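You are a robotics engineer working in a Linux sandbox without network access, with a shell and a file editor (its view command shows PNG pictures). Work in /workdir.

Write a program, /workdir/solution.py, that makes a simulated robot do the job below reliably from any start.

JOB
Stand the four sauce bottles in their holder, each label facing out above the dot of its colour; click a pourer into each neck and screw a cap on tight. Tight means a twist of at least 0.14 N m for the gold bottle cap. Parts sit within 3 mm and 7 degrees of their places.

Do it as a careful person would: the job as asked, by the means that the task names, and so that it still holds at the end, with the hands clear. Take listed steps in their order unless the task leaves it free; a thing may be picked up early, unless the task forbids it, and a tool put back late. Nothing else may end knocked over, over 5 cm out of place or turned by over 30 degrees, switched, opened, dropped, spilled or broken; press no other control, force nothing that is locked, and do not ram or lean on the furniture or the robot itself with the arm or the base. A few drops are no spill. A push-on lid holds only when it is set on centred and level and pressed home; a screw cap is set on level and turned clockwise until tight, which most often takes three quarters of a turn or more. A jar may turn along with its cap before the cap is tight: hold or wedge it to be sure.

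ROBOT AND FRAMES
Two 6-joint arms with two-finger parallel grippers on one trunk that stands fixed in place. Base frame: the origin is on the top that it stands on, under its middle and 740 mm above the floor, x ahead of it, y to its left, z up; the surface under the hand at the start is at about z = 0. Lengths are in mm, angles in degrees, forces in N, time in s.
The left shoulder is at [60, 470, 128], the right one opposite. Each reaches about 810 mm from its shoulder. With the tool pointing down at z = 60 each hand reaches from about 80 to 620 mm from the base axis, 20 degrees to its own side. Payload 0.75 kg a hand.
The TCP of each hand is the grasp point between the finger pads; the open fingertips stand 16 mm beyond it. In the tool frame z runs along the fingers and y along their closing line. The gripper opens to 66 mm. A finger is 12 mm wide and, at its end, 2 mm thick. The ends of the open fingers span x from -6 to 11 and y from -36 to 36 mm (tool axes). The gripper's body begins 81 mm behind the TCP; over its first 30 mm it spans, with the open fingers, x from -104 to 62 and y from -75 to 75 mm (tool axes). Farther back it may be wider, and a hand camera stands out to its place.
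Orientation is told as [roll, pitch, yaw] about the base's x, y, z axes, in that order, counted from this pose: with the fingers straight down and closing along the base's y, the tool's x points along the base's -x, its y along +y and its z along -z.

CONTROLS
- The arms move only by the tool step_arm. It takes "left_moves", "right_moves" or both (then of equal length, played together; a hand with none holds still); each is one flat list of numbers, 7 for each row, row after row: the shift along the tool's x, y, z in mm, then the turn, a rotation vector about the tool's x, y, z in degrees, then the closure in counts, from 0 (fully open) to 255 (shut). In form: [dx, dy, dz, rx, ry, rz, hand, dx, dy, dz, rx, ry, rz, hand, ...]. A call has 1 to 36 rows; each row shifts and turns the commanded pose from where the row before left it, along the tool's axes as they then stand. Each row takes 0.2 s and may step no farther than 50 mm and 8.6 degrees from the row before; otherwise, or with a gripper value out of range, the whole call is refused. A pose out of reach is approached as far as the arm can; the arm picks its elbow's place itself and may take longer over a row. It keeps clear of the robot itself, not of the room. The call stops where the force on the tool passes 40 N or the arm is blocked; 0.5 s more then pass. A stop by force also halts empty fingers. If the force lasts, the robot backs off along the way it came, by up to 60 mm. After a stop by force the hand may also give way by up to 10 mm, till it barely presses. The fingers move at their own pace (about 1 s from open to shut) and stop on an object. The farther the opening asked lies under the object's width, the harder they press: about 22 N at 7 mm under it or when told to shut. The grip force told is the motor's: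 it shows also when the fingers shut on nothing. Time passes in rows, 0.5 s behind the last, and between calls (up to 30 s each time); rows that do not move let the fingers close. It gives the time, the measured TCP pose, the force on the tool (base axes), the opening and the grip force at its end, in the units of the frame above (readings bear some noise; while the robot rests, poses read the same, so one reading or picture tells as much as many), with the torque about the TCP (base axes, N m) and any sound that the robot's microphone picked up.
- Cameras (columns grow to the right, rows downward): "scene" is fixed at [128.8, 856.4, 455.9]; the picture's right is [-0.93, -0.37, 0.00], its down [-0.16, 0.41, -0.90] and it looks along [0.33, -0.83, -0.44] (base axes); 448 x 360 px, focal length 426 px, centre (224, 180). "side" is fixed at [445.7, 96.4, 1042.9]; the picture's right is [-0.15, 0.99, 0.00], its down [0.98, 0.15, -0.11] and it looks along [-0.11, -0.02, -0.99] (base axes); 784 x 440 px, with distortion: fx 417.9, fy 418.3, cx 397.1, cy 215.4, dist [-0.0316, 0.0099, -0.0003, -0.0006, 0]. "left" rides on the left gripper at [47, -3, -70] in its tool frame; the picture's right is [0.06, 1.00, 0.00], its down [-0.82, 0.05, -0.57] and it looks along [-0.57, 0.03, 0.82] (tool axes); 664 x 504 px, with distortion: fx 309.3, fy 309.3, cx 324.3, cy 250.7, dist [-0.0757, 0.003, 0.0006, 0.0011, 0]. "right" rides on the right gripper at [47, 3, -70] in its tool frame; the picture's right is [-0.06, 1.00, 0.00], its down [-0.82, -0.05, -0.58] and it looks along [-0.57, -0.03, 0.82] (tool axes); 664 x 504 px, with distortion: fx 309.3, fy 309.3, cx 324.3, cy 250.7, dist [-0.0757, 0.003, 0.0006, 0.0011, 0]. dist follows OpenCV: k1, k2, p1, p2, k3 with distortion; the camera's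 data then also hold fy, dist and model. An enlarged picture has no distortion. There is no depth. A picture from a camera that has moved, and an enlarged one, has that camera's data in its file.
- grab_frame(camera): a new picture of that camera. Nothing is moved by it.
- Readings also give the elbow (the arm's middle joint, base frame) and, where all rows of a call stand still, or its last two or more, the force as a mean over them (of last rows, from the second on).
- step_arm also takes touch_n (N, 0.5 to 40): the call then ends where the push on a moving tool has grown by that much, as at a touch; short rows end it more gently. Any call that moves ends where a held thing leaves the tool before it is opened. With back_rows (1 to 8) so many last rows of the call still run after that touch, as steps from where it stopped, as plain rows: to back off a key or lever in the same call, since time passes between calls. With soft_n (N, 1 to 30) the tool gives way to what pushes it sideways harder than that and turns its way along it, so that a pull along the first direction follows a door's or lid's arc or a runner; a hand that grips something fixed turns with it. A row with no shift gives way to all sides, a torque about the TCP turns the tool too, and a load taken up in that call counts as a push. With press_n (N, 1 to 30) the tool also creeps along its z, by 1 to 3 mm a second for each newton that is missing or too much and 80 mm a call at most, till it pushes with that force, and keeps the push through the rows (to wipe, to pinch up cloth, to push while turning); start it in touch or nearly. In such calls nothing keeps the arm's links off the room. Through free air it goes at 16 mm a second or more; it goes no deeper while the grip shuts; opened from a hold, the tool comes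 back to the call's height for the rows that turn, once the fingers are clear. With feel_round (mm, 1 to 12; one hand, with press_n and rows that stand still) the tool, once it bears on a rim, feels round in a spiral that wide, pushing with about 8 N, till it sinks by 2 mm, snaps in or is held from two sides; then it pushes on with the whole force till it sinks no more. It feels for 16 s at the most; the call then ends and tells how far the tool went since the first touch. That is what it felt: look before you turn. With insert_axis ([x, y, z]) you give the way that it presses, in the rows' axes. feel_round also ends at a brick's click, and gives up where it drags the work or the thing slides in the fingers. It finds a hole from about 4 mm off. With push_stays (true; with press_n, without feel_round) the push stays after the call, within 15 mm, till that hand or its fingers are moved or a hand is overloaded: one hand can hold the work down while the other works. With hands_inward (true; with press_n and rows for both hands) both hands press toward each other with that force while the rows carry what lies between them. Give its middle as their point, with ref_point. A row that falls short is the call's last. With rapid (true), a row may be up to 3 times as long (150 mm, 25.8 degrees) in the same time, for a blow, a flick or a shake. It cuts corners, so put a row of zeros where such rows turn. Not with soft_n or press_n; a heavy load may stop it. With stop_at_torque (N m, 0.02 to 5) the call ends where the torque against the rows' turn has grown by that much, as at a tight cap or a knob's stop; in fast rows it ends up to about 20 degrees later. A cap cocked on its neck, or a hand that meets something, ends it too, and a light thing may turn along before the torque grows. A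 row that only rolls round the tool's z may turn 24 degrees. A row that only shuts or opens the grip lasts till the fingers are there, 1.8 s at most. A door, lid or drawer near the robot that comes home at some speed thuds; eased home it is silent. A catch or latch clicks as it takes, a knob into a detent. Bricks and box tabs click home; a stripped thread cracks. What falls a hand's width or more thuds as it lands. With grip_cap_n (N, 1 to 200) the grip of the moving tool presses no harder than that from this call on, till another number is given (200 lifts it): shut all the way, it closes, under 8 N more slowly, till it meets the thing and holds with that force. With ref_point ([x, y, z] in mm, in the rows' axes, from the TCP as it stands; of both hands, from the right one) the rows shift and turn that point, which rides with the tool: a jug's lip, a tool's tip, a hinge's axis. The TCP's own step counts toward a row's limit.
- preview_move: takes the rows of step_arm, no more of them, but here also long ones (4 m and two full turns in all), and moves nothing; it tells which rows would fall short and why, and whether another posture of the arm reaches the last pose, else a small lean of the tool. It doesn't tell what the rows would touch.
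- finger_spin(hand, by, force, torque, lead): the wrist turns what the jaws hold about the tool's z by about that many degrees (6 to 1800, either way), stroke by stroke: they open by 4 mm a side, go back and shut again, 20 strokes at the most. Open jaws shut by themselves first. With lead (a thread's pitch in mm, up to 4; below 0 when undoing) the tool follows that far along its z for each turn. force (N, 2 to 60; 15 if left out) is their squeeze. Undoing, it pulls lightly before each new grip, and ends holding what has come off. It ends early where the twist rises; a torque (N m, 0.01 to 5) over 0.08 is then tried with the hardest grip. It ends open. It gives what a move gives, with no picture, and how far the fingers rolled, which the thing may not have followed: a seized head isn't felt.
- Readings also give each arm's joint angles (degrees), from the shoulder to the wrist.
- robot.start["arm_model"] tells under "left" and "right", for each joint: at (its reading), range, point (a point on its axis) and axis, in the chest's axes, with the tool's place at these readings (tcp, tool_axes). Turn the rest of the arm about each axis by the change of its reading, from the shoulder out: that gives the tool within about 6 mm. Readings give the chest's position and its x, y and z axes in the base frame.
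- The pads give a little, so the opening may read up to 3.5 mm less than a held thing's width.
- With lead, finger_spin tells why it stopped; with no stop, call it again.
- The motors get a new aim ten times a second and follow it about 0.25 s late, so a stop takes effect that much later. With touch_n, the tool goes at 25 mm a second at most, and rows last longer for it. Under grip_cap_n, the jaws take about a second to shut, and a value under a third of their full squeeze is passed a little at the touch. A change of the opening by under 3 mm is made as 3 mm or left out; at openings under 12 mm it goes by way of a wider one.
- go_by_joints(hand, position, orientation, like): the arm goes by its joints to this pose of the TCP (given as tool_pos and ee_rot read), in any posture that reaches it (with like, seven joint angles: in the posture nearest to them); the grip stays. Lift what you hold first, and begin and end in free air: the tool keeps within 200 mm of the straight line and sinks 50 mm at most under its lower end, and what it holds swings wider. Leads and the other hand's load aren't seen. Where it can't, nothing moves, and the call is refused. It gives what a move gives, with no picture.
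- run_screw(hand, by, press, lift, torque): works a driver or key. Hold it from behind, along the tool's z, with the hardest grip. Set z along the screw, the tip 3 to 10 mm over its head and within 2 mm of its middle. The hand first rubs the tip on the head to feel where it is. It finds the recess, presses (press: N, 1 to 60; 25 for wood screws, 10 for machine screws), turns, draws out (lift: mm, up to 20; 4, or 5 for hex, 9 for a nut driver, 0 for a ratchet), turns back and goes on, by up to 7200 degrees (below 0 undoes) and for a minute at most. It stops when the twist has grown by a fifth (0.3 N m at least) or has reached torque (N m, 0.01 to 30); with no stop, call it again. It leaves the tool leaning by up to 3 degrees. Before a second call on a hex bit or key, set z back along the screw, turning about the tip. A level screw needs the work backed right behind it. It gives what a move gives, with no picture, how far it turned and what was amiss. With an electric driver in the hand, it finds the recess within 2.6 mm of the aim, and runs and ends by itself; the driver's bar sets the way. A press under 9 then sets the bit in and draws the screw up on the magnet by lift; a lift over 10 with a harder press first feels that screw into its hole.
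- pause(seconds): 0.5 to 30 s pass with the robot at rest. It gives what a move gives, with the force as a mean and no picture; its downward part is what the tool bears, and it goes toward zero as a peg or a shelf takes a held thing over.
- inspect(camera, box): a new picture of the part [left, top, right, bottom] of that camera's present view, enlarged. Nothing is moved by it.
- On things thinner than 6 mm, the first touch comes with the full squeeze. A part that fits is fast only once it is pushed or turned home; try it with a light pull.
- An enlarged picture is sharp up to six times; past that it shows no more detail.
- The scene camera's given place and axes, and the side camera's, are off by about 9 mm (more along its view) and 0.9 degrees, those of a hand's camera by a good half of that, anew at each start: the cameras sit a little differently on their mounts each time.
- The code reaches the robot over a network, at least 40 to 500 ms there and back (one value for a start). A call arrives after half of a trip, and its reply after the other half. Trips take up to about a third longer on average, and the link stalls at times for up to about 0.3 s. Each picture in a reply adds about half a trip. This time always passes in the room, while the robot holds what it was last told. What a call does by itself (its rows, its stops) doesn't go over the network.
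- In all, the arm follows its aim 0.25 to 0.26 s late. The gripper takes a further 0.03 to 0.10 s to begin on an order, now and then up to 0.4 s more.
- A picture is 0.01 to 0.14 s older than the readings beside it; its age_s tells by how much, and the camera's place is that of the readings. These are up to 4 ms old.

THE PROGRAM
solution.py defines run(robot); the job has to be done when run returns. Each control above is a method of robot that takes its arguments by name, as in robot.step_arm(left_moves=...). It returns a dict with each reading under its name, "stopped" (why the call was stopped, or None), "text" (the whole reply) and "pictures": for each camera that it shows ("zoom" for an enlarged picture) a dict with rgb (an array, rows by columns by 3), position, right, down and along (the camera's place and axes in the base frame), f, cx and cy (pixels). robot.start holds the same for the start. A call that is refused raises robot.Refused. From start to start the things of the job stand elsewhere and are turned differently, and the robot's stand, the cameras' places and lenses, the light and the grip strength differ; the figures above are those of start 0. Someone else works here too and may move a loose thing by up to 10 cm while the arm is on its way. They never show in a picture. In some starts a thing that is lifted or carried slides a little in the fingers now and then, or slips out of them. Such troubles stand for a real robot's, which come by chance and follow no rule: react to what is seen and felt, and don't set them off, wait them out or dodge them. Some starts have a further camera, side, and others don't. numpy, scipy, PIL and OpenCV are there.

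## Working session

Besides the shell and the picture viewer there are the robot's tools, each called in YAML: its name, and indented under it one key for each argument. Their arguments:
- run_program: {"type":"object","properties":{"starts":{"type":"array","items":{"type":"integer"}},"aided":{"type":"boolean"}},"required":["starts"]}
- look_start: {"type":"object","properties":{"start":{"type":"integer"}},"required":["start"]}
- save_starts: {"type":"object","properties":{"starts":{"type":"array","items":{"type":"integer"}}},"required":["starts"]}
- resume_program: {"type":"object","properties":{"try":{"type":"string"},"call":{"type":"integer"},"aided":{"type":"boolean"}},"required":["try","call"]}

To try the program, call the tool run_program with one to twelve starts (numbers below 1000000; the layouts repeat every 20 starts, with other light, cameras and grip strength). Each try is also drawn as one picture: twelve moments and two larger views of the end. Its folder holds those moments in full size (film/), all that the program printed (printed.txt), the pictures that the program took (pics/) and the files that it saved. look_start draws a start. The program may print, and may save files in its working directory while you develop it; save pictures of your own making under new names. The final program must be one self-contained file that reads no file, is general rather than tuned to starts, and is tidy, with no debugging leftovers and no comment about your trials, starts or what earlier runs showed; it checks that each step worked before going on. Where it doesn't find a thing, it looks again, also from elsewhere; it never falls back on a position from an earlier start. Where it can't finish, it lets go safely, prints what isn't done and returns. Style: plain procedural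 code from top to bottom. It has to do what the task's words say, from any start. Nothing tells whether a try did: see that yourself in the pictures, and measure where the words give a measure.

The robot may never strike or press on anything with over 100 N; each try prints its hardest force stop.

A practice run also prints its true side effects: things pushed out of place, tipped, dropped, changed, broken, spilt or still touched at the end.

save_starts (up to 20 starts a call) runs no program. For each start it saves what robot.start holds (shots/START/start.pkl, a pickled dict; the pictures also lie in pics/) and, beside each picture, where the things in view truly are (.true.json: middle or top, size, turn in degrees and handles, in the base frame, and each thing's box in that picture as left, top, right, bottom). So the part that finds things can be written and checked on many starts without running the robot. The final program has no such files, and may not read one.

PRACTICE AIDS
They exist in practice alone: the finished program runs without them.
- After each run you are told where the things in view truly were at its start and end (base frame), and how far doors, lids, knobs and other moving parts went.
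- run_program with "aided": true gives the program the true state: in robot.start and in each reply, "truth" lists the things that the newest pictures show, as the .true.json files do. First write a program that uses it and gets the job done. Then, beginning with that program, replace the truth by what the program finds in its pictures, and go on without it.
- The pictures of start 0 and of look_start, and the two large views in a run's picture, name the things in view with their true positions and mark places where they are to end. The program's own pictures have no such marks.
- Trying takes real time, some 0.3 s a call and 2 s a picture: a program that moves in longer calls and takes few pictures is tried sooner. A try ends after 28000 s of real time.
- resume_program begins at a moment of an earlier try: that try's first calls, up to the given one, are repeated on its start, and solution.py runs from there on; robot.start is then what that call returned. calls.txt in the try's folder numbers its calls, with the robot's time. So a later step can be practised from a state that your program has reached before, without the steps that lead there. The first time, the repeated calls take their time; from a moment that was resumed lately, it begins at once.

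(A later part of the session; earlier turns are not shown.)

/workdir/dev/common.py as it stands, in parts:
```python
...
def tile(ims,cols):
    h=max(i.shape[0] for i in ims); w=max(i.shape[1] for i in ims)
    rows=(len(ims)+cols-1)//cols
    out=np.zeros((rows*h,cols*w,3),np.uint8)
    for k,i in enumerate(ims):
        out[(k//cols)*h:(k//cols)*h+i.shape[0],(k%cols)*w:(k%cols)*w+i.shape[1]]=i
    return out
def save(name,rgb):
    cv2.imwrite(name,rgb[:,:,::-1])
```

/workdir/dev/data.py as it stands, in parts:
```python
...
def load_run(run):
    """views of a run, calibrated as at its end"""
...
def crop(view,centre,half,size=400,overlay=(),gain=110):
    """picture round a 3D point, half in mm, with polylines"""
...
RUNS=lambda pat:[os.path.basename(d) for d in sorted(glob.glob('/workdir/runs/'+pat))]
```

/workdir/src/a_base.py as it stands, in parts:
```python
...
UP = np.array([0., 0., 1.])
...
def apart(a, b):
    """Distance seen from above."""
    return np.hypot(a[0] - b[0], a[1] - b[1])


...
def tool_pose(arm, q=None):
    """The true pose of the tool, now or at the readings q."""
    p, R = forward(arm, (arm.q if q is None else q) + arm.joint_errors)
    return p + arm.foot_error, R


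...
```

```bash
cd /workdir; cat src/d_see.py src/e_plan.py
```

```text
# ---------------------------------------------------------------- finding the parts

def hide_fingers(view):
    """A copy of the view with the open fingers blanked out."""
    p, R = tool_pose(view.arm, view.q)
    fingers, rgb = hand_points(66)[len(HAND_BODY):], view.rgb.copy()
    for side in (-1, 1):
        pixels = project(view, p + fingers[fingers[:, 1] * side > 0] @ R.T)
        corners = np.vstack([pixels + rim for rim in product((-5, 5), repeat=2)]).astype('i4')
        cv2.fillConvexPoly(rgb, cv2.convexHull(corners), (np.nan,) * 3)
    return Record(**{**vars(view), 'rgb': rgb})


def votes(views, height, test):
    """For each cell at this height, the share of the views in which it passes a colour test."""
    plans = np.array([from_above(view, height) for view in views])
    return test(plans).sum(0) / np.maximum(np.isfinite(plans[..., 1]).sum(0), 1)


def spot_leaflet(views):
    """The leaflet tent, by the white front of its footprint."""
    plan, best = votes(views, 2, is_white) - votes(views, 2, is_table), (.6, None, None)
    for yaw in np.arange(-45, 46, 1.5) * DEG:
        x, y = stencil(85, CELL, yaw)
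        inner, outer = ((x > -rim) & (x < 100) & (abs(y) < LEAFLET_HALF + rim) for rim in (0, 18))
        score = stands_out(plan, inner & ((x < 18) | (abs(y) > LEAFLET_HALF - 18)), outer & ~inner)
        if score.max() > best[0]:
            best = score.max(), GRID.reshape(-1, 3)[score.argmax()], yaw
    return [] if best[1] is None else [make_thing('leaflet', *best[1:])]


def spot_parts(views, known):
    """Likely bottles, caps and pourers that stand clear of the known things, the likeliest first.

    A part is where no view sees through to the table and many views show its colour.
    """
    def solid(*heights):
        return np.min([np.clip(1 - votes(views, height, is_table) / .5, 0, 1) for height in heights], 0)

    radius = np.hypot(*stencil(16, CELL))
    plans = {'bottle': (solid(25, 50, 75), 17, 33, 45),
             'cap': (np.minimum(votes(views, 12, is_gold), votes(views, 26, is_gold)) * solid(16), 13, 22, 30),
             'pourer': (votes(views, 11, is_white) * solid(11), 11, 17, 24)}
    found = []
    for kind, (plan, core, near, far) in plans.items():
        score = stands_out(plan, radius < core, (radius > near) & (radius < far))
        peaks = (score >= cv2.dilate(score, (radius < near).astype('u1'))) & (score > .25)
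        for value, p in sorted(zip(score[peaks], GRID[peaks]), key=lambda peak: -peak[0]):
            if room_for(p[None] + 5 * UP, known + found) > core * .7:
                found.append(make_thing(kind, p))
                found[-1].score = value
    return found

# ---------------------------------------------------------------- planning grips

# For each kind: the fingertips' height above its foot, its place along the tool's x, its width there,
# the opening to come down with, and how far above the grip the first and the last look are taken.
HOLDS = {'bottle': Record(height=50, ahead=3., width=43, opening=64, far=100, near=45),
         'cap': Record(height=12, ahead=1., width=33, opening=54, far=90, near=30),
         'pourer': Record(height=13.5, ahead=2.5, width=14, opening=40, far=90, near=25),
         'holder': Record(height=16, ahead=3., width=29.4, opening=48, far=130, near=30)}
LEANS = np.array([0, -8, 8, -15, 15, -22, 22, -30, 30, -38, 38]) * DEG


def make_grip(kind, lean=0., quarter=0, along=0.):
    """A way to hold a thing, told as the pose of its foot in the tool's axes."""
    hold, R = HOLDS[kind], downward(quarter * np.pi / 2, lean)
    return Record(p=[hold.ahead, 0, 11] - R.T @ [along, 0, hold.height + 5], R=R.T)


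def hand_pose(grip, p, yaw):
    """Where the tool is when the thing that it holds stands at p, turned by yaw."""
    R = about_z(yaw) @ grip.R.T
    return p - R @ grip.p, R


def way_down(arm, grip, p, yaw, back=0.):
    """Readings from travelling height down to back short of a grip, or None if that is out of reach."""
    at, R = hand_pose(grip, p, yaw)
    if joints_for(arm, at, R) is None:
        return None
    end = at - R[:, 2] * back
    lowest = (end + np.vstack([hand_points(66), load_points(arm)]) @ R.T)[:, 2].min()
    return straight(arm, end + UP * max(TRAVEL_HEIGHT - lowest, 1), end, R, 28 * DEG)


def rate_grip(job, arm, kind, grip, p, yaw, spare, rise=25.):
    """What it costs to have the hand at this grip; infinite if it cannot be there."""
    at, R = hand_pose(grip, p, yaw)
    q, hold = joints_for(arm, at, R), HOLDS[kind]
    if q is None or abs(q[5]) > JOINT_HIGH[5] - 8 * DEG or joints_for(arm, at + UP * rise, R) is None:
        return np.inf
    ways = way_down(arm, grip, p, yaw), way_down(arm, grip, p, yaw, hold.far)
    if ways[0] is None or ways[1] is None:
        return np.inf
    room = min(room_along(job, arm, ways[0], hold.opening, spare), room_along(job, arm, ways[1], 66, spare),
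               (at + HAND_BODY @ R.T)[:, 2].min() - 10)
    return np.inf if room < 3 else 60 / min(room, 30) + abs(q[5]) / 2


def best_yaw(job, arm, kind, grip, p, yaws, spare, rise=25.):
    return min((rate_grip(job, arm, kind, grip, p, yaw, spare, rise), yaw) for yaw in yaws)


def ways_to_pick(job, arm, thing, lean):
    """The grips with this lean that can take a thing, cheapest first: cost, grip and the thing's yaw."""
    quarters, yaws = (range(4), [thing.yaw]) if thing.kind == 'bottle' else ([0], ALL_ROUND)
    ways = []
    for quarter in quarters:
        grip = make_grip(thing.kind, lean, quarter)
        cost, yaw = best_yaw(job, arm, thing.kind, grip, thing.p, yaws, [thing])
        if cost < np.inf:
            ways.append((cost, grip, yaw))
    return sorted(ways, key=lambda way: way[0])


def reaches(arm, p, height=160., margin=0.):
    """Whether the arm can point straight down over a place."""
    q = inverse(arm, np.r_[p[:2], height] - arm.foot_error, downward(0)) - arm.joint_errors
    out = np.r_[p[:2], height] + unit((p - arm.shoulder) * [1, 1, 0]) * margin
    return (abs(q[0]) < JOINT_HIGH[0] - margin / apart(p, arm.shoulder)
            and joints_for(arm, out, downward(bearing(arm.shoulder - p))) is not None)


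def plan_relay(job, thing, takers):
    """A way to set a thing down where one of the takers can grip it from straight above."""
    spots = GRID[::7, ::7].reshape(-1, 3)
    others = [other for other in job.things if other is not thing]
    gaps = np.min([gap_to(other, spots + UP * 10) for other in others], 0)
    keep = (gaps > 48) & (spots[:, 0] > 120) & (spots[:, 0] < 480) & (abs(spots[:, 1]) < 420)
    spots = [(spot, gap) for spot, gap in zip(spots[keep], gaps[keep])
             if apart(spot, thing.p) > 30 and any(reaches(taker, spot, 130, 12) for taker in takers)]
    for lean, arm in product(LEANS, job.arms):
        for _, grip, yaw in ways_to_pick(job, arm, thing, lean)[:2]:
            span = 575 + WRIST_TO_TCP * abs(np.sin(lean))
            near = sorted((item for item in spots if apart(item[0], arm.shoulder) < span), key=lambda item:
                          max(apart(item[0], arm.shoulder), 450) + .1 * apart(item[0], thing.p) - 2 * min(item[1], 80))
            for spot, _ in near[:12]:
                cost, new_yaw = best_yaw(job, arm, thing.kind, grip, spot, ALL_ROUND, [thing])
                if cost < 8:
                    return arm, grip, yaw, spot, new_yaw
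    raise Trouble(f'no way was found to fetch a {thing.kind}')
```

```bash
cd /workdir; cat dev/build.py dev/spy.py dev/aid.py dev/e10.py dev/data.py dev/ops0.py; cat /tmp/o3.py
```

```text
import sys,base64
# build.py file... [--ck runs/x/ck_N.pkl]
a=sys.argv[1:];ck=None
if '--ck' in a: i=a.index('--ck');ck=a[i+1];a=a[:i]+a[i+2:]
s=''.join(open('/workdir/'+f).read() for f in a)
if ck: s+='\nRESUME_AT=%s\nRESUME_STATE=%r\n'%(ck.split('_')[-1][:-4],base64.b64encode(open(ck,'rb').read()))
compile(s,'solution.py','exec');open('/workdir/solution.py','w').write(s)

import pickle, time, traceback, base64
T0 = time.time()
np.set_printoptions(precision=2, suppress=True, linewidth=200)
class Spy:
    def __init__(s, robot, first=0):
        s.r = robot; s.start = robot.start; s.Refused = robot.Refused; s.n = first; s.calls = []; s.truth = robot.start.get('truth'); s.job = None
    def __getattr__(s, name):
        def f(**kw):
            t0 = time.time(); r = getattr(s.r, name)(**kw); s.n += 1; r['wall'] = time.time() - t0
            if r.get('pictures'): s.truth = r.get('truth')
            st = {a.name: (None if a.command is None else a.command.copy(), a.extra_lag.copy()) for a in s.job.arms} if s.job else None
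            s.calls.append((s.n, name, kw, {k: v for k, v in r.items() if k not in ('pictures', 'scene', 'side', 'left', 'right')}, st))
            return r
        return f
SPY = []
def note(*a):
    def fmt(x):
        if isinstance(x, (float, np.floating)): return '%.2f' % x
        if isinstance(x, (list, tuple)): return '[' + ' '.join(fmt(y) for y in x) + ']'
        return str(x)
    open('say.txt', 'a').write('%d ' % (SPY[0].n if SPY else 0) + ' '.join(fmt(x) for x in a) + '\n')
def brief(reply):
    keep = [l for l in reply['text'].split('\n') if not any(l.startswith(k) for k in ('left_', 'right_', 'chest', 'clock', 'truth', 'left joints', 'right joints'))]
    return ' | '.join(keep)[:600]
def state_of(job):
    robots = [a.robot for a in job.arms]; views = job.views
    for a in job.arms: a.robot = None
    job.views = []
    s = pickle.dumps(job)
    for a, r in zip(job.arms, robots): a.robot = r
    job.views = views
    return s
def checkpoint(job, tag):
    SPY[0].pause(seconds=.5)
    open('ck_%d.pkl' % SPY[0].n, 'wb').write(state_of(job)); note('CHECKPOINT', tag)
def dump(job):
    pickle.dump(SPY[0].calls, open('calls.pkl', 'wb')); open('ck_end.pkl', 'wb').write(state_of(job))
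    note('real', time.time() - T0, 'cpu', time.process_time())
def begin(robot):
    first = globals().get('RESUME_AT', 0)
    spy = Spy(robot, first); SPY.append(spy)
    if first:
        job = pickle.loads(base64.b64decode(RESUME_STATE))
        for a in job.arms: a.robot = spy; take_readings(a, spy.start)
    else:
        job = Record(arms=[make_arm(spy, 'left', 1), make_arm(spy, 'right', -1)], views=[], things=[make_thing('post', (0, 0, 0))])
    spy.job = job
    return job

KINDS = {'holder': 'holder', 'sauce bottle': 'bottle', 'pourer': 'pourer', 'cap': 'cap', 'leaflet': 'leaflet'}
def true_things(job, truth):
    out = []
    for t in truth or []:
        kind = [v for k, v in KINDS.items() if t['name'].endswith(k)]
        if not kind: continue
        th = make_thing(kind[0], np.r_[t['centre'][:2], t['foot_top_z'][0]] + job.shift, t['yaw'] * DEG); th.name = t['name']; th.tilt = t['tilt']
        if th.kind == 'leaflet': th.yaw += np.pi / 2; th.p -= heading(th.yaw) * 96
        out.append(th)
    return out
def find_all(job):
    T = [t for c in SPY[0].calls for t in c[3].get('truth') or []] + SPY[0].start['truth']
    h = [t for t in T if t['name'].endswith('holder')][0]
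    job.shift = job.holder.p - np.r_[h['centre'][:2], 0]
    job.holder.yaw += np.pi * (abs(wrap(job.holder.yaw - h['yaw'] * DEG)) > 1.5)
    for th in true_things(job, T):
        if not any(o.kind == th.kind and apart(o.p, th.p) < 15 for o in job.things): job.things.append(th)
def refind(job, arm, thing):
    snap(arm)
    c = [t for t in true_things(job, SPY[0].truth) if t.kind == thing.kind and apart(t.p, thing.p) < 25]
    if not c: note('lost', thing.kind); return False
    t = min(c, key=lambda t: apart(t.p, thing.p)); thing.p = t.p
    if thing.kind in ('bottle', 'holder'): thing.yaw = t.yaw
    return True
def measure_load(job, arm):
    snap(arm); p, R = tool_pose(arm); th = arm.load
    c = [t for t in true_things(job, SPY[0].truth) if t.kind == th.kind]
    t = min(c, key=lambda t: np.linalg.norm(t.p - p - R @ arm.grip.p))
    new = R.T @ (t.p - p); note('in hand', new, 'was', arm.grip.p, 'tilt', t.tilt, 'yaw', t.yaw / DEG, bearing((R @ arm.grip.R)[:, 0]) / DEG, 'width', arm.width)
    arm.grip.p = new

def run(robot):
    job = begin(robot); rng = np.random.default_rng(int(abs(robot.start['left_tool_pos'][0]) * 10))
    try:
        survey(job); find_all(job); note('shift', job.shift, len(job.things), time.time() - T0)
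        for a in job.arms: note(a.name, a.joint_errors / DEG, a.foot_error, a.extra_lag / DEG)
        for b in [t for t in job.things if t.kind == 'bottle']:
            label = heading(b.yaw - np.pi / 2)
            for k in range(2):
                want = heading(b.yaw - np.pi / 2 + (rng.uniform(-1.1, 1.1) if k == 0 else rng.uniform(2, 4.3)))
                c = b.p + UP * 55
                look_sideways(job, c, 62, lambda eye: (2 + unit((eye - c) * [1, 1, 0]) @ want - abs(apart(eye, c) - 220) / 1000) * in_sight(job, eye, c[None], b))
        for kind in ('bottle', 'pourer', 'cap'):
            opts = [(w, t, a) for t in job.things if t.kind == kind for a in job.arms for w in ways_to_pick(job, a, t, 0)[:1]]
            (cost, grip, yaw), thing, arm = opts[rng.integers(len(opts))]; hold = HOLDS[kind]
            at, R = hand_pose(grip, thing.p, yaw)
            make_way(job, arm); arm.opening = 66.
            travel(job, arm, way_down(arm, grip, thing.p, yaw, hold.far)); note(kind, arm.name, at, 'far', tool_pose(arm)[0] - at - UP * hold.far); snap(arm)
            move_to(arm, at + UP * hold.near, R, FAST / 2); note('near', tool_pose(arm)[0] - at - UP * hold.near); snap(arm)
            arm.opening = hold.opening
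            move_to(arm, at, R); note('grip', tool_pose(arm)[0] - at, turn_vector(tool_pose(arm)[1] @ R.T) / DEG); n = SPY[0].n
            trim(arm, np.array([0, 0, 10.]), at - 10 * UP, .8, 1.5); note('trim', tool_pose(arm)[0] - at, turn_vector(tool_pose(arm)[1] @ R.T) / DEG, SPY[0].n - n, arm.extra_lag[:, 1:3].ravel() / DEG)
            rise(job, arm)
    except Exception:
        note(traceback.format_exc()); print(traceback.format_exc())
    dump(job)
import sys,glob,json,pickle,os,re
sys.path.insert(0,'/workdir/dev')
for f in sorted(glob.glob('/workdir/src/*.py')): exec(compile(open(f).read(),f,'exec'))
from common import tile,save
np.set_printoptions(precision=2,suppress=True,linewidth=220)
def note(*a): pass
KINDS = {'holder': 'holder', 'sauce bottle': 'bottle', 'pourer': 'pourer', 'cap': 'cap', 'leaflet': 'leaflet'}
def true_things(truth, shift=0):
    out = []
    for t in truth or []:
        kind = [v for k, v in KINDS.items() if t['name'].endswith(k)]
        if not kind: continue
        th = make_thing(kind[0], np.r_[t['centre'][:2], t['foot_top_z'][0]] + shift, t['yaw'] * DEG); th.name = t['name']; th.tilt = t['tilt']; th.raw=t
        if th.kind == 'leaflet': th.yaw += np.pi / 2; th.p -= heading(th.yaw) * 96
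        out.append(th)
    return out
def read_picture(f):
    j=json.load(open(f[:-4]+'.json')); j['rgb']=cv2.imread(f)[:,:,::-1].copy()
    for k in ('position','right','down','along'): j[k]=np.array(j[k],float)
    return j
def load_run(run):
    """views of a run, calibrated as at its end"""
    d=f'/workdir/runs/{run}/'; job=pickle.load(open(d+'ck_end.pkl','rb')); C=pickle.load(open(d+'calls.pkl','rb'))
    fs=[f for f in sorted(glob.glob(d+'pics/*.png'),key=lambda f:int(os.path.basename(f).split('_')[0])) if not os.path.basename(f).startswith('000')]
    P=[c for c in C if c[1] in ('grab_frame','inspect')]; fs=fs[len(fs)-len(P):]
    arms={a.name:a for a in job.arms}; views=[]; k=0
    for c in C:
        if 'left_tool_pos' in c[3]:
            for a in job.arms: take_readings(a,c[3])
        if c[1] in ('grab_frame','inspect'):
            f=fs[k]; k+=1
            if c[2]['camera'] not in arms: continue
            v=make_view(arms[c[2]['camera']],read_picture(f)); v.n=c[0]; v.file=f; v.zoom=c[1]=='inspect'; v.width=v.arm.width; v.kw=c[2]
            v.truth=true_things(c[3].get('truth'),getattr(job,'shift',0)); views.append(v)
    return job,views
def crop(view,centre,half,size=400,overlay=(),gain=110):
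    """picture round a 3D point, half in mm, with polylines"""
    c=project(view,centre); s=size/2/(half*view.f[0]/np.linalg.norm(centre-view.p))
    M=np.array([[s,0,size/2-s*c[0]],[0,s,size/2-s*c[1]]]); raw=cv2.imread(view.file)[:,:,::-1] if hasattr(view,'file') else np.clip(view.rgb*gain,0,255).astype('u1')
    im=cv2.warpAffine(np.ascontiguousarray(raw),M,(size,size),flags=cv2.INTER_CUBIC)
    for pts,col in overlay:
        px=project(view,pts) if pts.shape[-1]==3 else pts
        for u in px*s+M[:,2]:
            if np.isfinite(u).all() and abs(u).max()<5000: cv2.circle(im,(int(u[0]*16),int(u[1]*16)),20,col,-1,cv2.LINE_AA,4)
    return im
def ring(p,r,h,n=40,R=np.eye(3)):
    a=np.arange(n)*2*np.pi/n; return p+np.column_stack([r*np.cos(a),r*np.sin(a),h+0*a])@R.T

def cached(run):
    f=f'/tmp/cache_{run}.pkl'
    return load_run(run)
RUNS=lambda pat:[os.path.basename(d) for d in sorted(glob.glob('/workdir/runs/'+pat))]

def pick(job, arm, thing, grip, yaw):
    hold = HOLDS[thing.kind]
    def pose(back):
        at, R = hand_pose(grip, thing.p, thing.yaw if thing.kind in ('bottle', 'holder') else yaw)
        return at - R[:, 2] * back, R
    arm.opening = 66.
    travel(job, arm, way_down(arm, grip, thing.p, yaw, hold.far))
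    refind(job, arm, thing)
    follow(arm, straight(arm, tool_pose(arm)[0], *pose(hold.near), 28 * DEG), FAST / 2)
    refind(job, arm, thing)
    arm.opening = hold.opening
    follow(arm, straight(arm, tool_pose(arm)[0], *pose(8), 28 * DEG), SLOW)
    note('before settle', tool_pose(arm)[0] - pose(8)[0])
    follow(arm, straight(arm, tool_pose(arm)[0], *pose(0), 28 * DEG), SLOW)
    note('at grip', tool_pose(arm)[0] - pose(0)[0])
    note('settled', settle(arm, *pose(0), 1.))
    r = set_opening(arm, 0); r = set_opening(arm, 0)
    note('closed', thing.kind, arm.width, r[arm.name + '_grasp_force'], brief(r))
    arm.load, arm.grip = thing, Record(p=grip.p.copy(), R=grip.R.copy())

def hover(job, arm, p, yaw, height):
    travel(job, arm, way_down(arm, arm.grip, p, yaw, height))

def lower(arm, p, yaw, speed=SLOW):
    at, R = hand_pose(arm.grip, p, yaw)
    r = follow(arm, straight(arm, tool_pose(arm)[0], at, R, 28 * DEG), speed)
    note('lowered', tool_pose(arm)[0] - at, r[arm.name + '_force'], brief(r))
    return at, R

def release(job, arm, opening):
    p, R = tool_pose(arm); th = arm.load
    th.p, th.yaw = p + R @ arm.grip.p, bearing((R @ arm.grip.R)[:, 0]); arm.load = None
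    r = set_opening(arm, opening); note('released', th.p, brief(r))

def named(job, word):
    return [t for t in job.things if word in getattr(t, 'name', '')]

def slot(job, k):
    return job.holder.p + heading(job.holder.yaw) * POCKETS[k] + UP * POCKET_FLOOR

def put_bottle(job, arm, bottle, k):
    _, grip, yaw = [w for w in ways_to_pick(job, arm, bottle, 0) if rate_grip(job, arm, 'bottle', w[1], slot(job, k), job.holder.yaw, [bottle]) < 99][0]
    pick(job, arm, bottle, grip, yaw)
    hover(job, arm, slot(job, k), job.holder.yaw, 70); measure_load(job, arm); refind(job, arm, job.holder)
    note('settled', settle(arm, *lower(arm, slot(job, k) + UP * 32, job.holder.yaw), .6)); measure_load(job, arm)
    lower(arm, slot(job, k) + UP * 12, job.holder.yaw); lower(arm, slot(job, k) - UP, job.holder.yaw)
    release(job, arm, 58); rise(job, arm); refind(job, arm, bottle); note('bottle at', bottle.p - slot(job, k), (bottle.yaw - job.holder.yaw) / DEG)

def fetch(job, arm, kind, target):
    thing = min((t for t in job.things if t.kind == kind and t.p[2] < 20), key=lambda t: apart(t.p, arm.shoulder))
    _, grip, yaw = ways_to_pick(job, arm, thing, 0)[0]
    pick(job, arm, thing, grip, yaw)
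    spare = [t for t in job.things if apart(t.p, target) < 20]
    yaw = best_yaw(job, arm, kind, grip, target, ALL_ROUND, spare, 5)[1]
    hover(job, arm, target, yaw, 45); measure_load(job, arm)
    return yaw

exec(open('/workdir/dev/data.py').read())
import time,warnings; warnings.simplefilter('ignore')
for run in RUNS('01[34]_*'):
    job,V=load_run(run); S=[v for v in V if v.n<=48 and not v.zoom][:20]
    T=[]
    for v in S:
        for t in v.truth:
            if not any(o.kind==t.kind and apart(o.p,t.p)<10 for o in T): T.append(t)
    t0=time.time(); H=[hide_fingers(v) for v in S]
    if run=='014_start5': save('view/a.png',tile([np.clip(np.nan_to_num(h.rgb,nan=2)*110,0,255).astype('u1') for h in (H[0],H[7])],2))
    L=spot_leaflet(H); tl=[t for t in T if t.kind=='leaflet'][0]
    print(run,'leaflet',L[0].p-tl.p,round((L[0].yaw-tl.yaw)/DEG,1),round(time.time()-t0,1))
    F=spot_parts(H,[job.holder,job.things[0]]+L)
    for kind in ('bottle','cap','pourer'):
        print('   ',kind,' '.join('%.2f/%.0f'%(f.score,min(apart(f.p,t.p) for t in T if t.kind==kind)) for f in F if f.kind==kind))
```

```bash
cd /workdir; ls runs; ls runs/014_start5 runs/014_start5/pics | head -90; cat runs/014_start5/say.txt; cat dev/common.py dev/plot.py; ls view
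```

```text
002_start0
003_start5
004_start11
004_start16
004_start3
004_start4
005_start11
005_start16
005_start4
006_start15
007_start13
008_start13
009_start13
010_start13
011_start13
012_start13
013_start0
013_start1
014_start12
014_start15
014_start16
014_start17
014_start2
014_start5
014_start7
014_start9
runs/014_start5:
calls.pkl
calls.txt
ck_end.pkl
film
film.png
pics
printed.txt
say.txt
solution.py

runs/014_start5/pics:
000_left.json
000_left.png
000_right.json
000_right.png
000_scene.json
000_scene.png
000_side.json
000_side.png
006_left.json
006_left.png
009_left.json
009_left.png
011_left.json
011_left.png
014_left.json
014_left.png
016_left.json
016_left.png
019_left.json
019_left.png
023_right.json
023_right.png
025_right.json
025_right.png
028_right.json
028_right.png
030_right.json
030_right.png
033_right.json
033_right.png
035_right.json
035_right.png
038_right.json
038_right.png
040_right.json
040_right.png
043_right.json
043_right.png
048_right.json
048_right.png
052_left.json
052_left.png
055_left.json
055_left.png
057_left.json
057_left.png
060_left.json
060_left.png
065_zoom.json
065_zoom.png
068_zoom.json
068_zoom.png
070_zoom.json
070_zoom.png
074_zoom.json
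074_zoom.png
078_zoom.json
078_zoom.png
082_zoom.json
082_zoom.png
085_zoom.json
085_zoom.png
087_zoom.json
087_zoom.png
090_left.json
090_left.png
092_left.json
092_left.png
097_left.json
097_left.png
099_left.json
099_left.png
106_right.json
106_right.png
108_right.json
108_right.png
47 survey [340.24 141.97   0.  ] 89.30 [0.6  0.19 0.17 0.22 0.09 0.08 0.14 0.07 0.11 0.14 0.22 0.16 0.1 ] [l l l l r r r r r l l l l] [1.00 1.00]
47 shift [ 6.24 -0.03  0.  ] 15 109.20
47 left [ 0.37 -0.45 -0.01 -0.78 -1.31  1.33] [ 0.26 -0.2  -2.55] [[0. 0. 0. 0. 0. 0.]
 [0. 0. 0. 0. 0. 0.]]
47 right [ 0.34  0.45 -0.12 -1.11 -1.97  2.29] [-0.3   0.21  1.17] [[0. 0. 0. 0. 0. 0.]
 [0. 0. 0. 0. 0. 0.]]
68 bottle left [434.16 424.67  66.  ] far [-0.27 -1.   -2.06]
70 near [-1.24  0.37 -0.37]
72 grip [0.52 0.18 0.87] [ 0.11 -0.25  0.31]
72 trim [0.52 0.18 0.87] [ 0.11 -0.25  0.31] 0 [ 0.    0.    0.13 -0.13]
74 pourer left [251.4  186.72  29.5 ] far [-5.24 -0.65 -1.26]
76 near [-1.85  0.68  0.02]
78 grip [-0.7  -0.11 -1.03] [ 0.12 -0.29 -0.41]
78 trim [-0.7  -0.11 -1.03] [ 0.12 -0.29 -0.41] 0 [ 0.12 -0.19  0.17 -0.3 ]
81 cap right [ 270.94 -175.32   28.  ] far [-0.37  0.63 -2.09]
83 near [ 0.71 -0.1   0.36]
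85 grip [ 0.92 -0.73 -0.53] [ 0.19 -0.16  0.1 ]
90 trim [-1.07 -1.14 -1.4 ] [-0.23  0.26 -0.61] 5 [ 0.    0.    0.02 -0.05]
91 real 213.12 cpu 20.07
import pickle, json, glob, numpy as np, cv2
def load(n):
    s=pickle.load(open(f'/workdir/shots/{n}/start.pkl','rb'))
    things=[]
    for f in sorted(glob.glob(f'/workdir/shots/{n}/pics/*.true.json')):
        for t in json.load(open(f))['things']:
            if not any(t['name']==u['name'] and t['centre']==u['centre'] for u in things):
                things.append(t)
    return s,things
def tile(ims,cols):
    h=max(i.shape[0] for i in ims); w=max(i.shape[1] for i in ims)
    rows=(len(ims)+cols-1)//cols
    out=np.zeros((rows*h,cols*w,3),np.uint8)
    for k,i in enumerate(ims):
        out[(k//cols)*h:(k//cols)*h+i.shape[0],(k%cols)*w:(k%cols)*w+i.shape[1]]=i
    return out
def save(name,rgb):
    cv2.imwrite(name,rgb[:,:,::-1])
import numpy as np, cv2
COL={'r':(0,0,220),'b':(220,0,0),'g':(0,150,0),'k':(0,0,0),'m':(200,0,200),'c':(180,160,0)}
def panel(series,title='',w=480,h=360):
    im=np.full((h,w,3),255,np.uint8); xs=np.concatenate([s[0] for s in series]); ys=np.concatenate([s[1] for s in series])
    if not len(xs): return im
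    x0,x1,y0,y1=xs.min(),xs.max()+1e-6,ys.min(),ys.max()+1e-6
    P=lambda x,y:(int(45+(x-x0)/(x1-x0)*(w-60)),int(h-25-(y-y0)/(y1-y0)*(h-50)))
    def ticks(a,b):
        s=10**np.floor(np.log10((b-a)/2)); s*=[1,2,5][min(2,int((b-a)/s/7))]; return np.arange(np.ceil(a/s)*s,b,s)
    for t in ticks(x0,x1): cv2.line(im,P(t,y0),P(t,y1),(225,)*3); cv2.putText(im,'%g'%round(t,4),(P(t,0)[0]-10,h-8),0,.38,0)
    for t in ticks(y0,y1): cv2.line(im,P(x0,t),P(x1,t),(225,)*3); cv2.putText(im,'%g'%round(t,4),(2,P(0,t)[1]+4),0,.38,0)
    for x,y,f in series:
        for a,b in zip(x,y):
            cv2.circle(im,P(a,b),3,COL[f[0]],1) if f[1]=='o' else cv2.drawMarker(im,P(a,b),COL[f[0]],cv2.MARKER_TILTED_CROSS,6)
    cv2.putText(im,title,(50,15),0,.5,0); return im
def sheet(panels,cols,name):
    while len(panels)%cols: panels.append(np.full_like(panels[0],255))
    cv2.imwrite(name,np.vstack([np.hstack(panels[i:i+cols]) for i in range(0,len(panels),cols)]))
a.png
b.png
lag.png
left.png
right.png
scene.png
side_a.png
side_b.png
side_c.png
```

View /workdir/start0/pics/000_side.png

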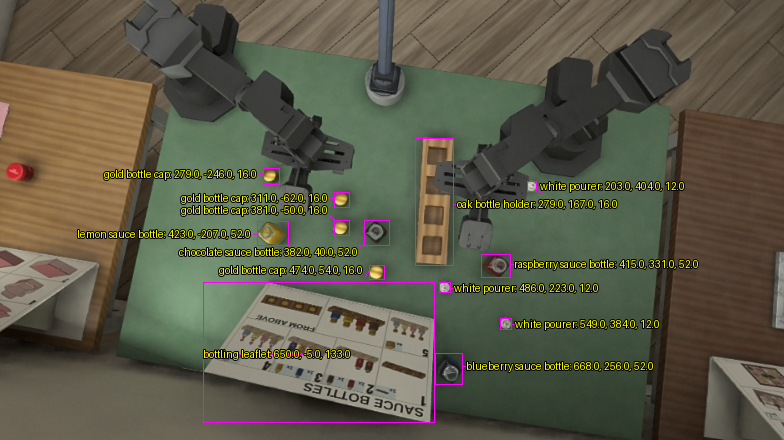

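```bash
cd /workdir; cat > /tmp/p1.py <<'E'
exec(open('/workdir/dev/data.py').read())
import warnings; warnings.simplefilter('ignore')
rows={'bottle':[], 'pourer':[], 'cap':[]}
for run in RUNS('014_*')[:5]:
    job,V=load_run(run); N=[v for v in V if not v.zoom][-6:]
    for kind,vs in zip(rows,(N[:2],N[2:4],N[4:])):
        for v in vs:
            p,R=tool_pose(v.arm,v.q)
            t=min([t for t in v.truth if t.kind==kind],key=lambda t:apart(t.p,p))
            h={'bottle':70,'pourer':10,'cap':16}[kind]
            rows[kind].append(crop(v,t.p+UP*h,{'bottle':65,'pourer':28,'cap':35}[kind],300))
save('view/a.png',tile(rows['bottle'],5))
save('view/b.png',tile(rows['pourer']+rows['cap'],5))
E
python3 /tmp/p1.py
```

```text
(no output)
```

View /workdir/view/a.png

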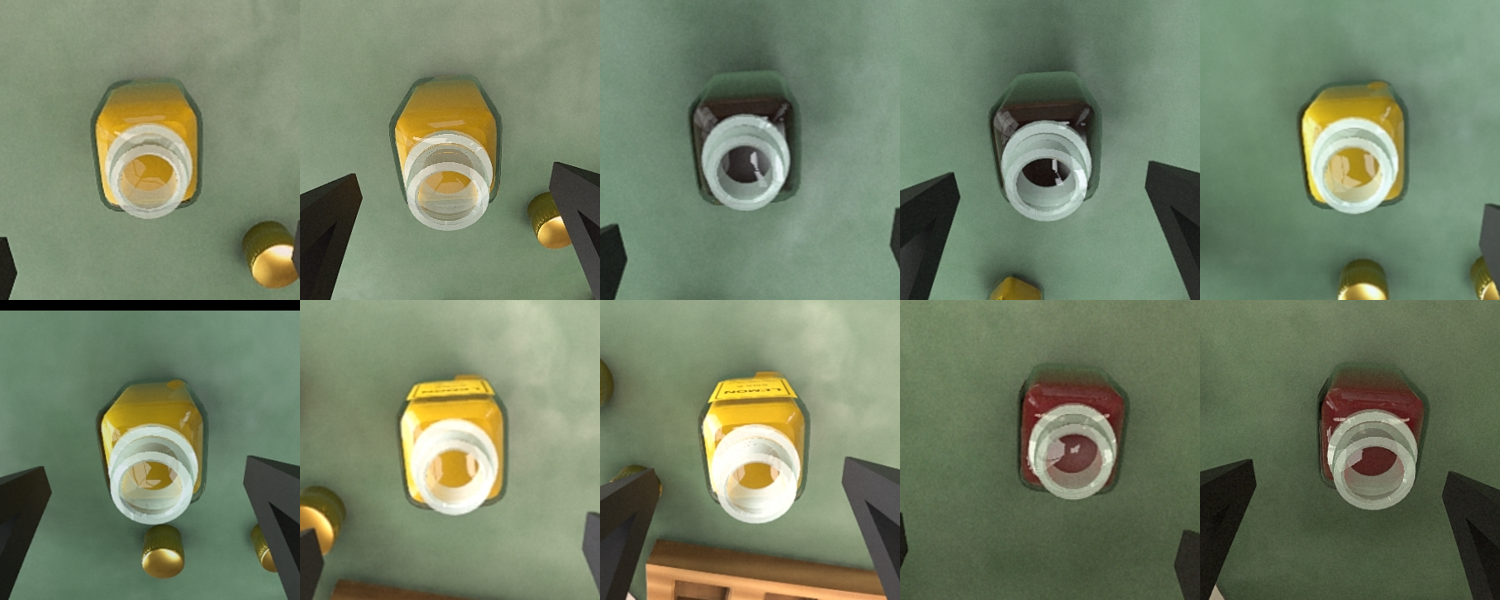

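View /workdir/view/b.png

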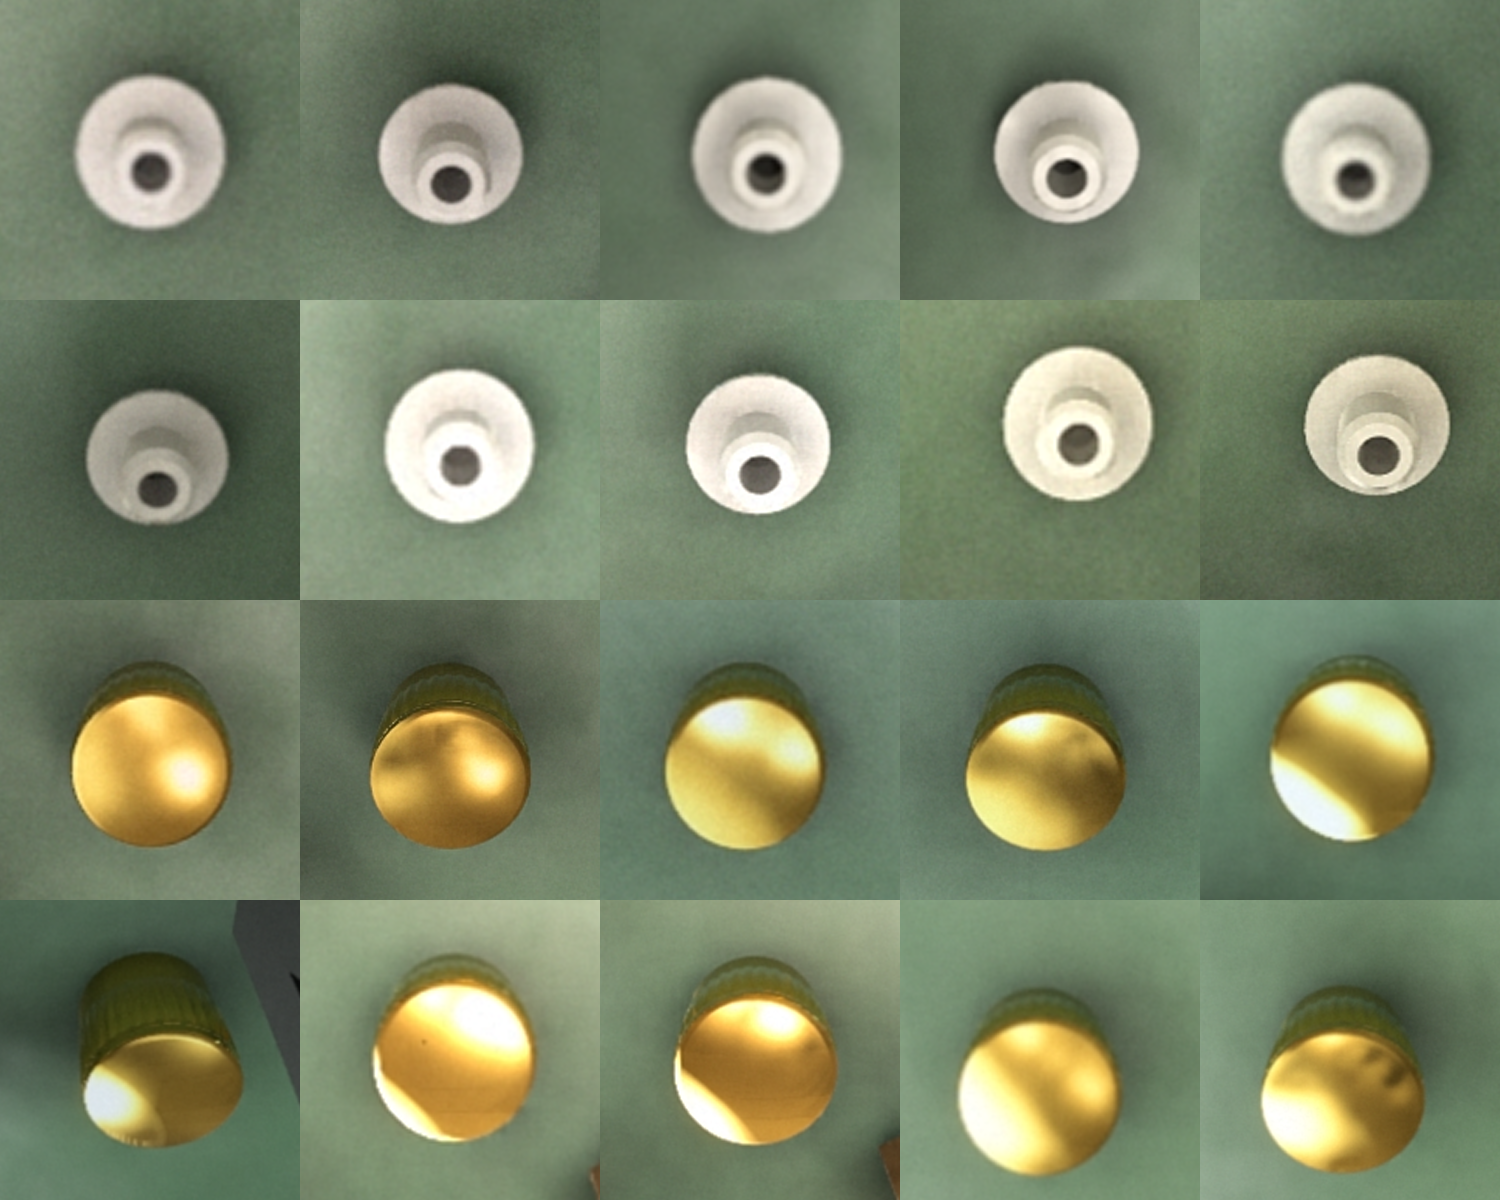

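```bash
cd /workdir; cat > /tmp/p2.py <<'E'
exec(open('/workdir/dev/data.py').read())
import warnings; warnings.simplefilter('ignore')
ims=[]
for run in ('008_start13','011_start13','012_start13'):
    job,V=load_run(run)
    for v in V:
        if v.n>48 and not v.zoom:
            im=cv2.resize(cv2.imread(v.file)[:,:,::-1],None,fx=.45,fy=.45,interpolation=cv2.INTER_AREA).copy()
            cv2.putText(im,f'{run[:3]} {v.n} w{v.width:.0f}',(3,14),0,.5,(255,255,0)); ims.append(im)
print(len(ims))
save('view/a.png',tile(ims[:30],5))
E
python3 /tmp/p2.py
```

```text
47
```

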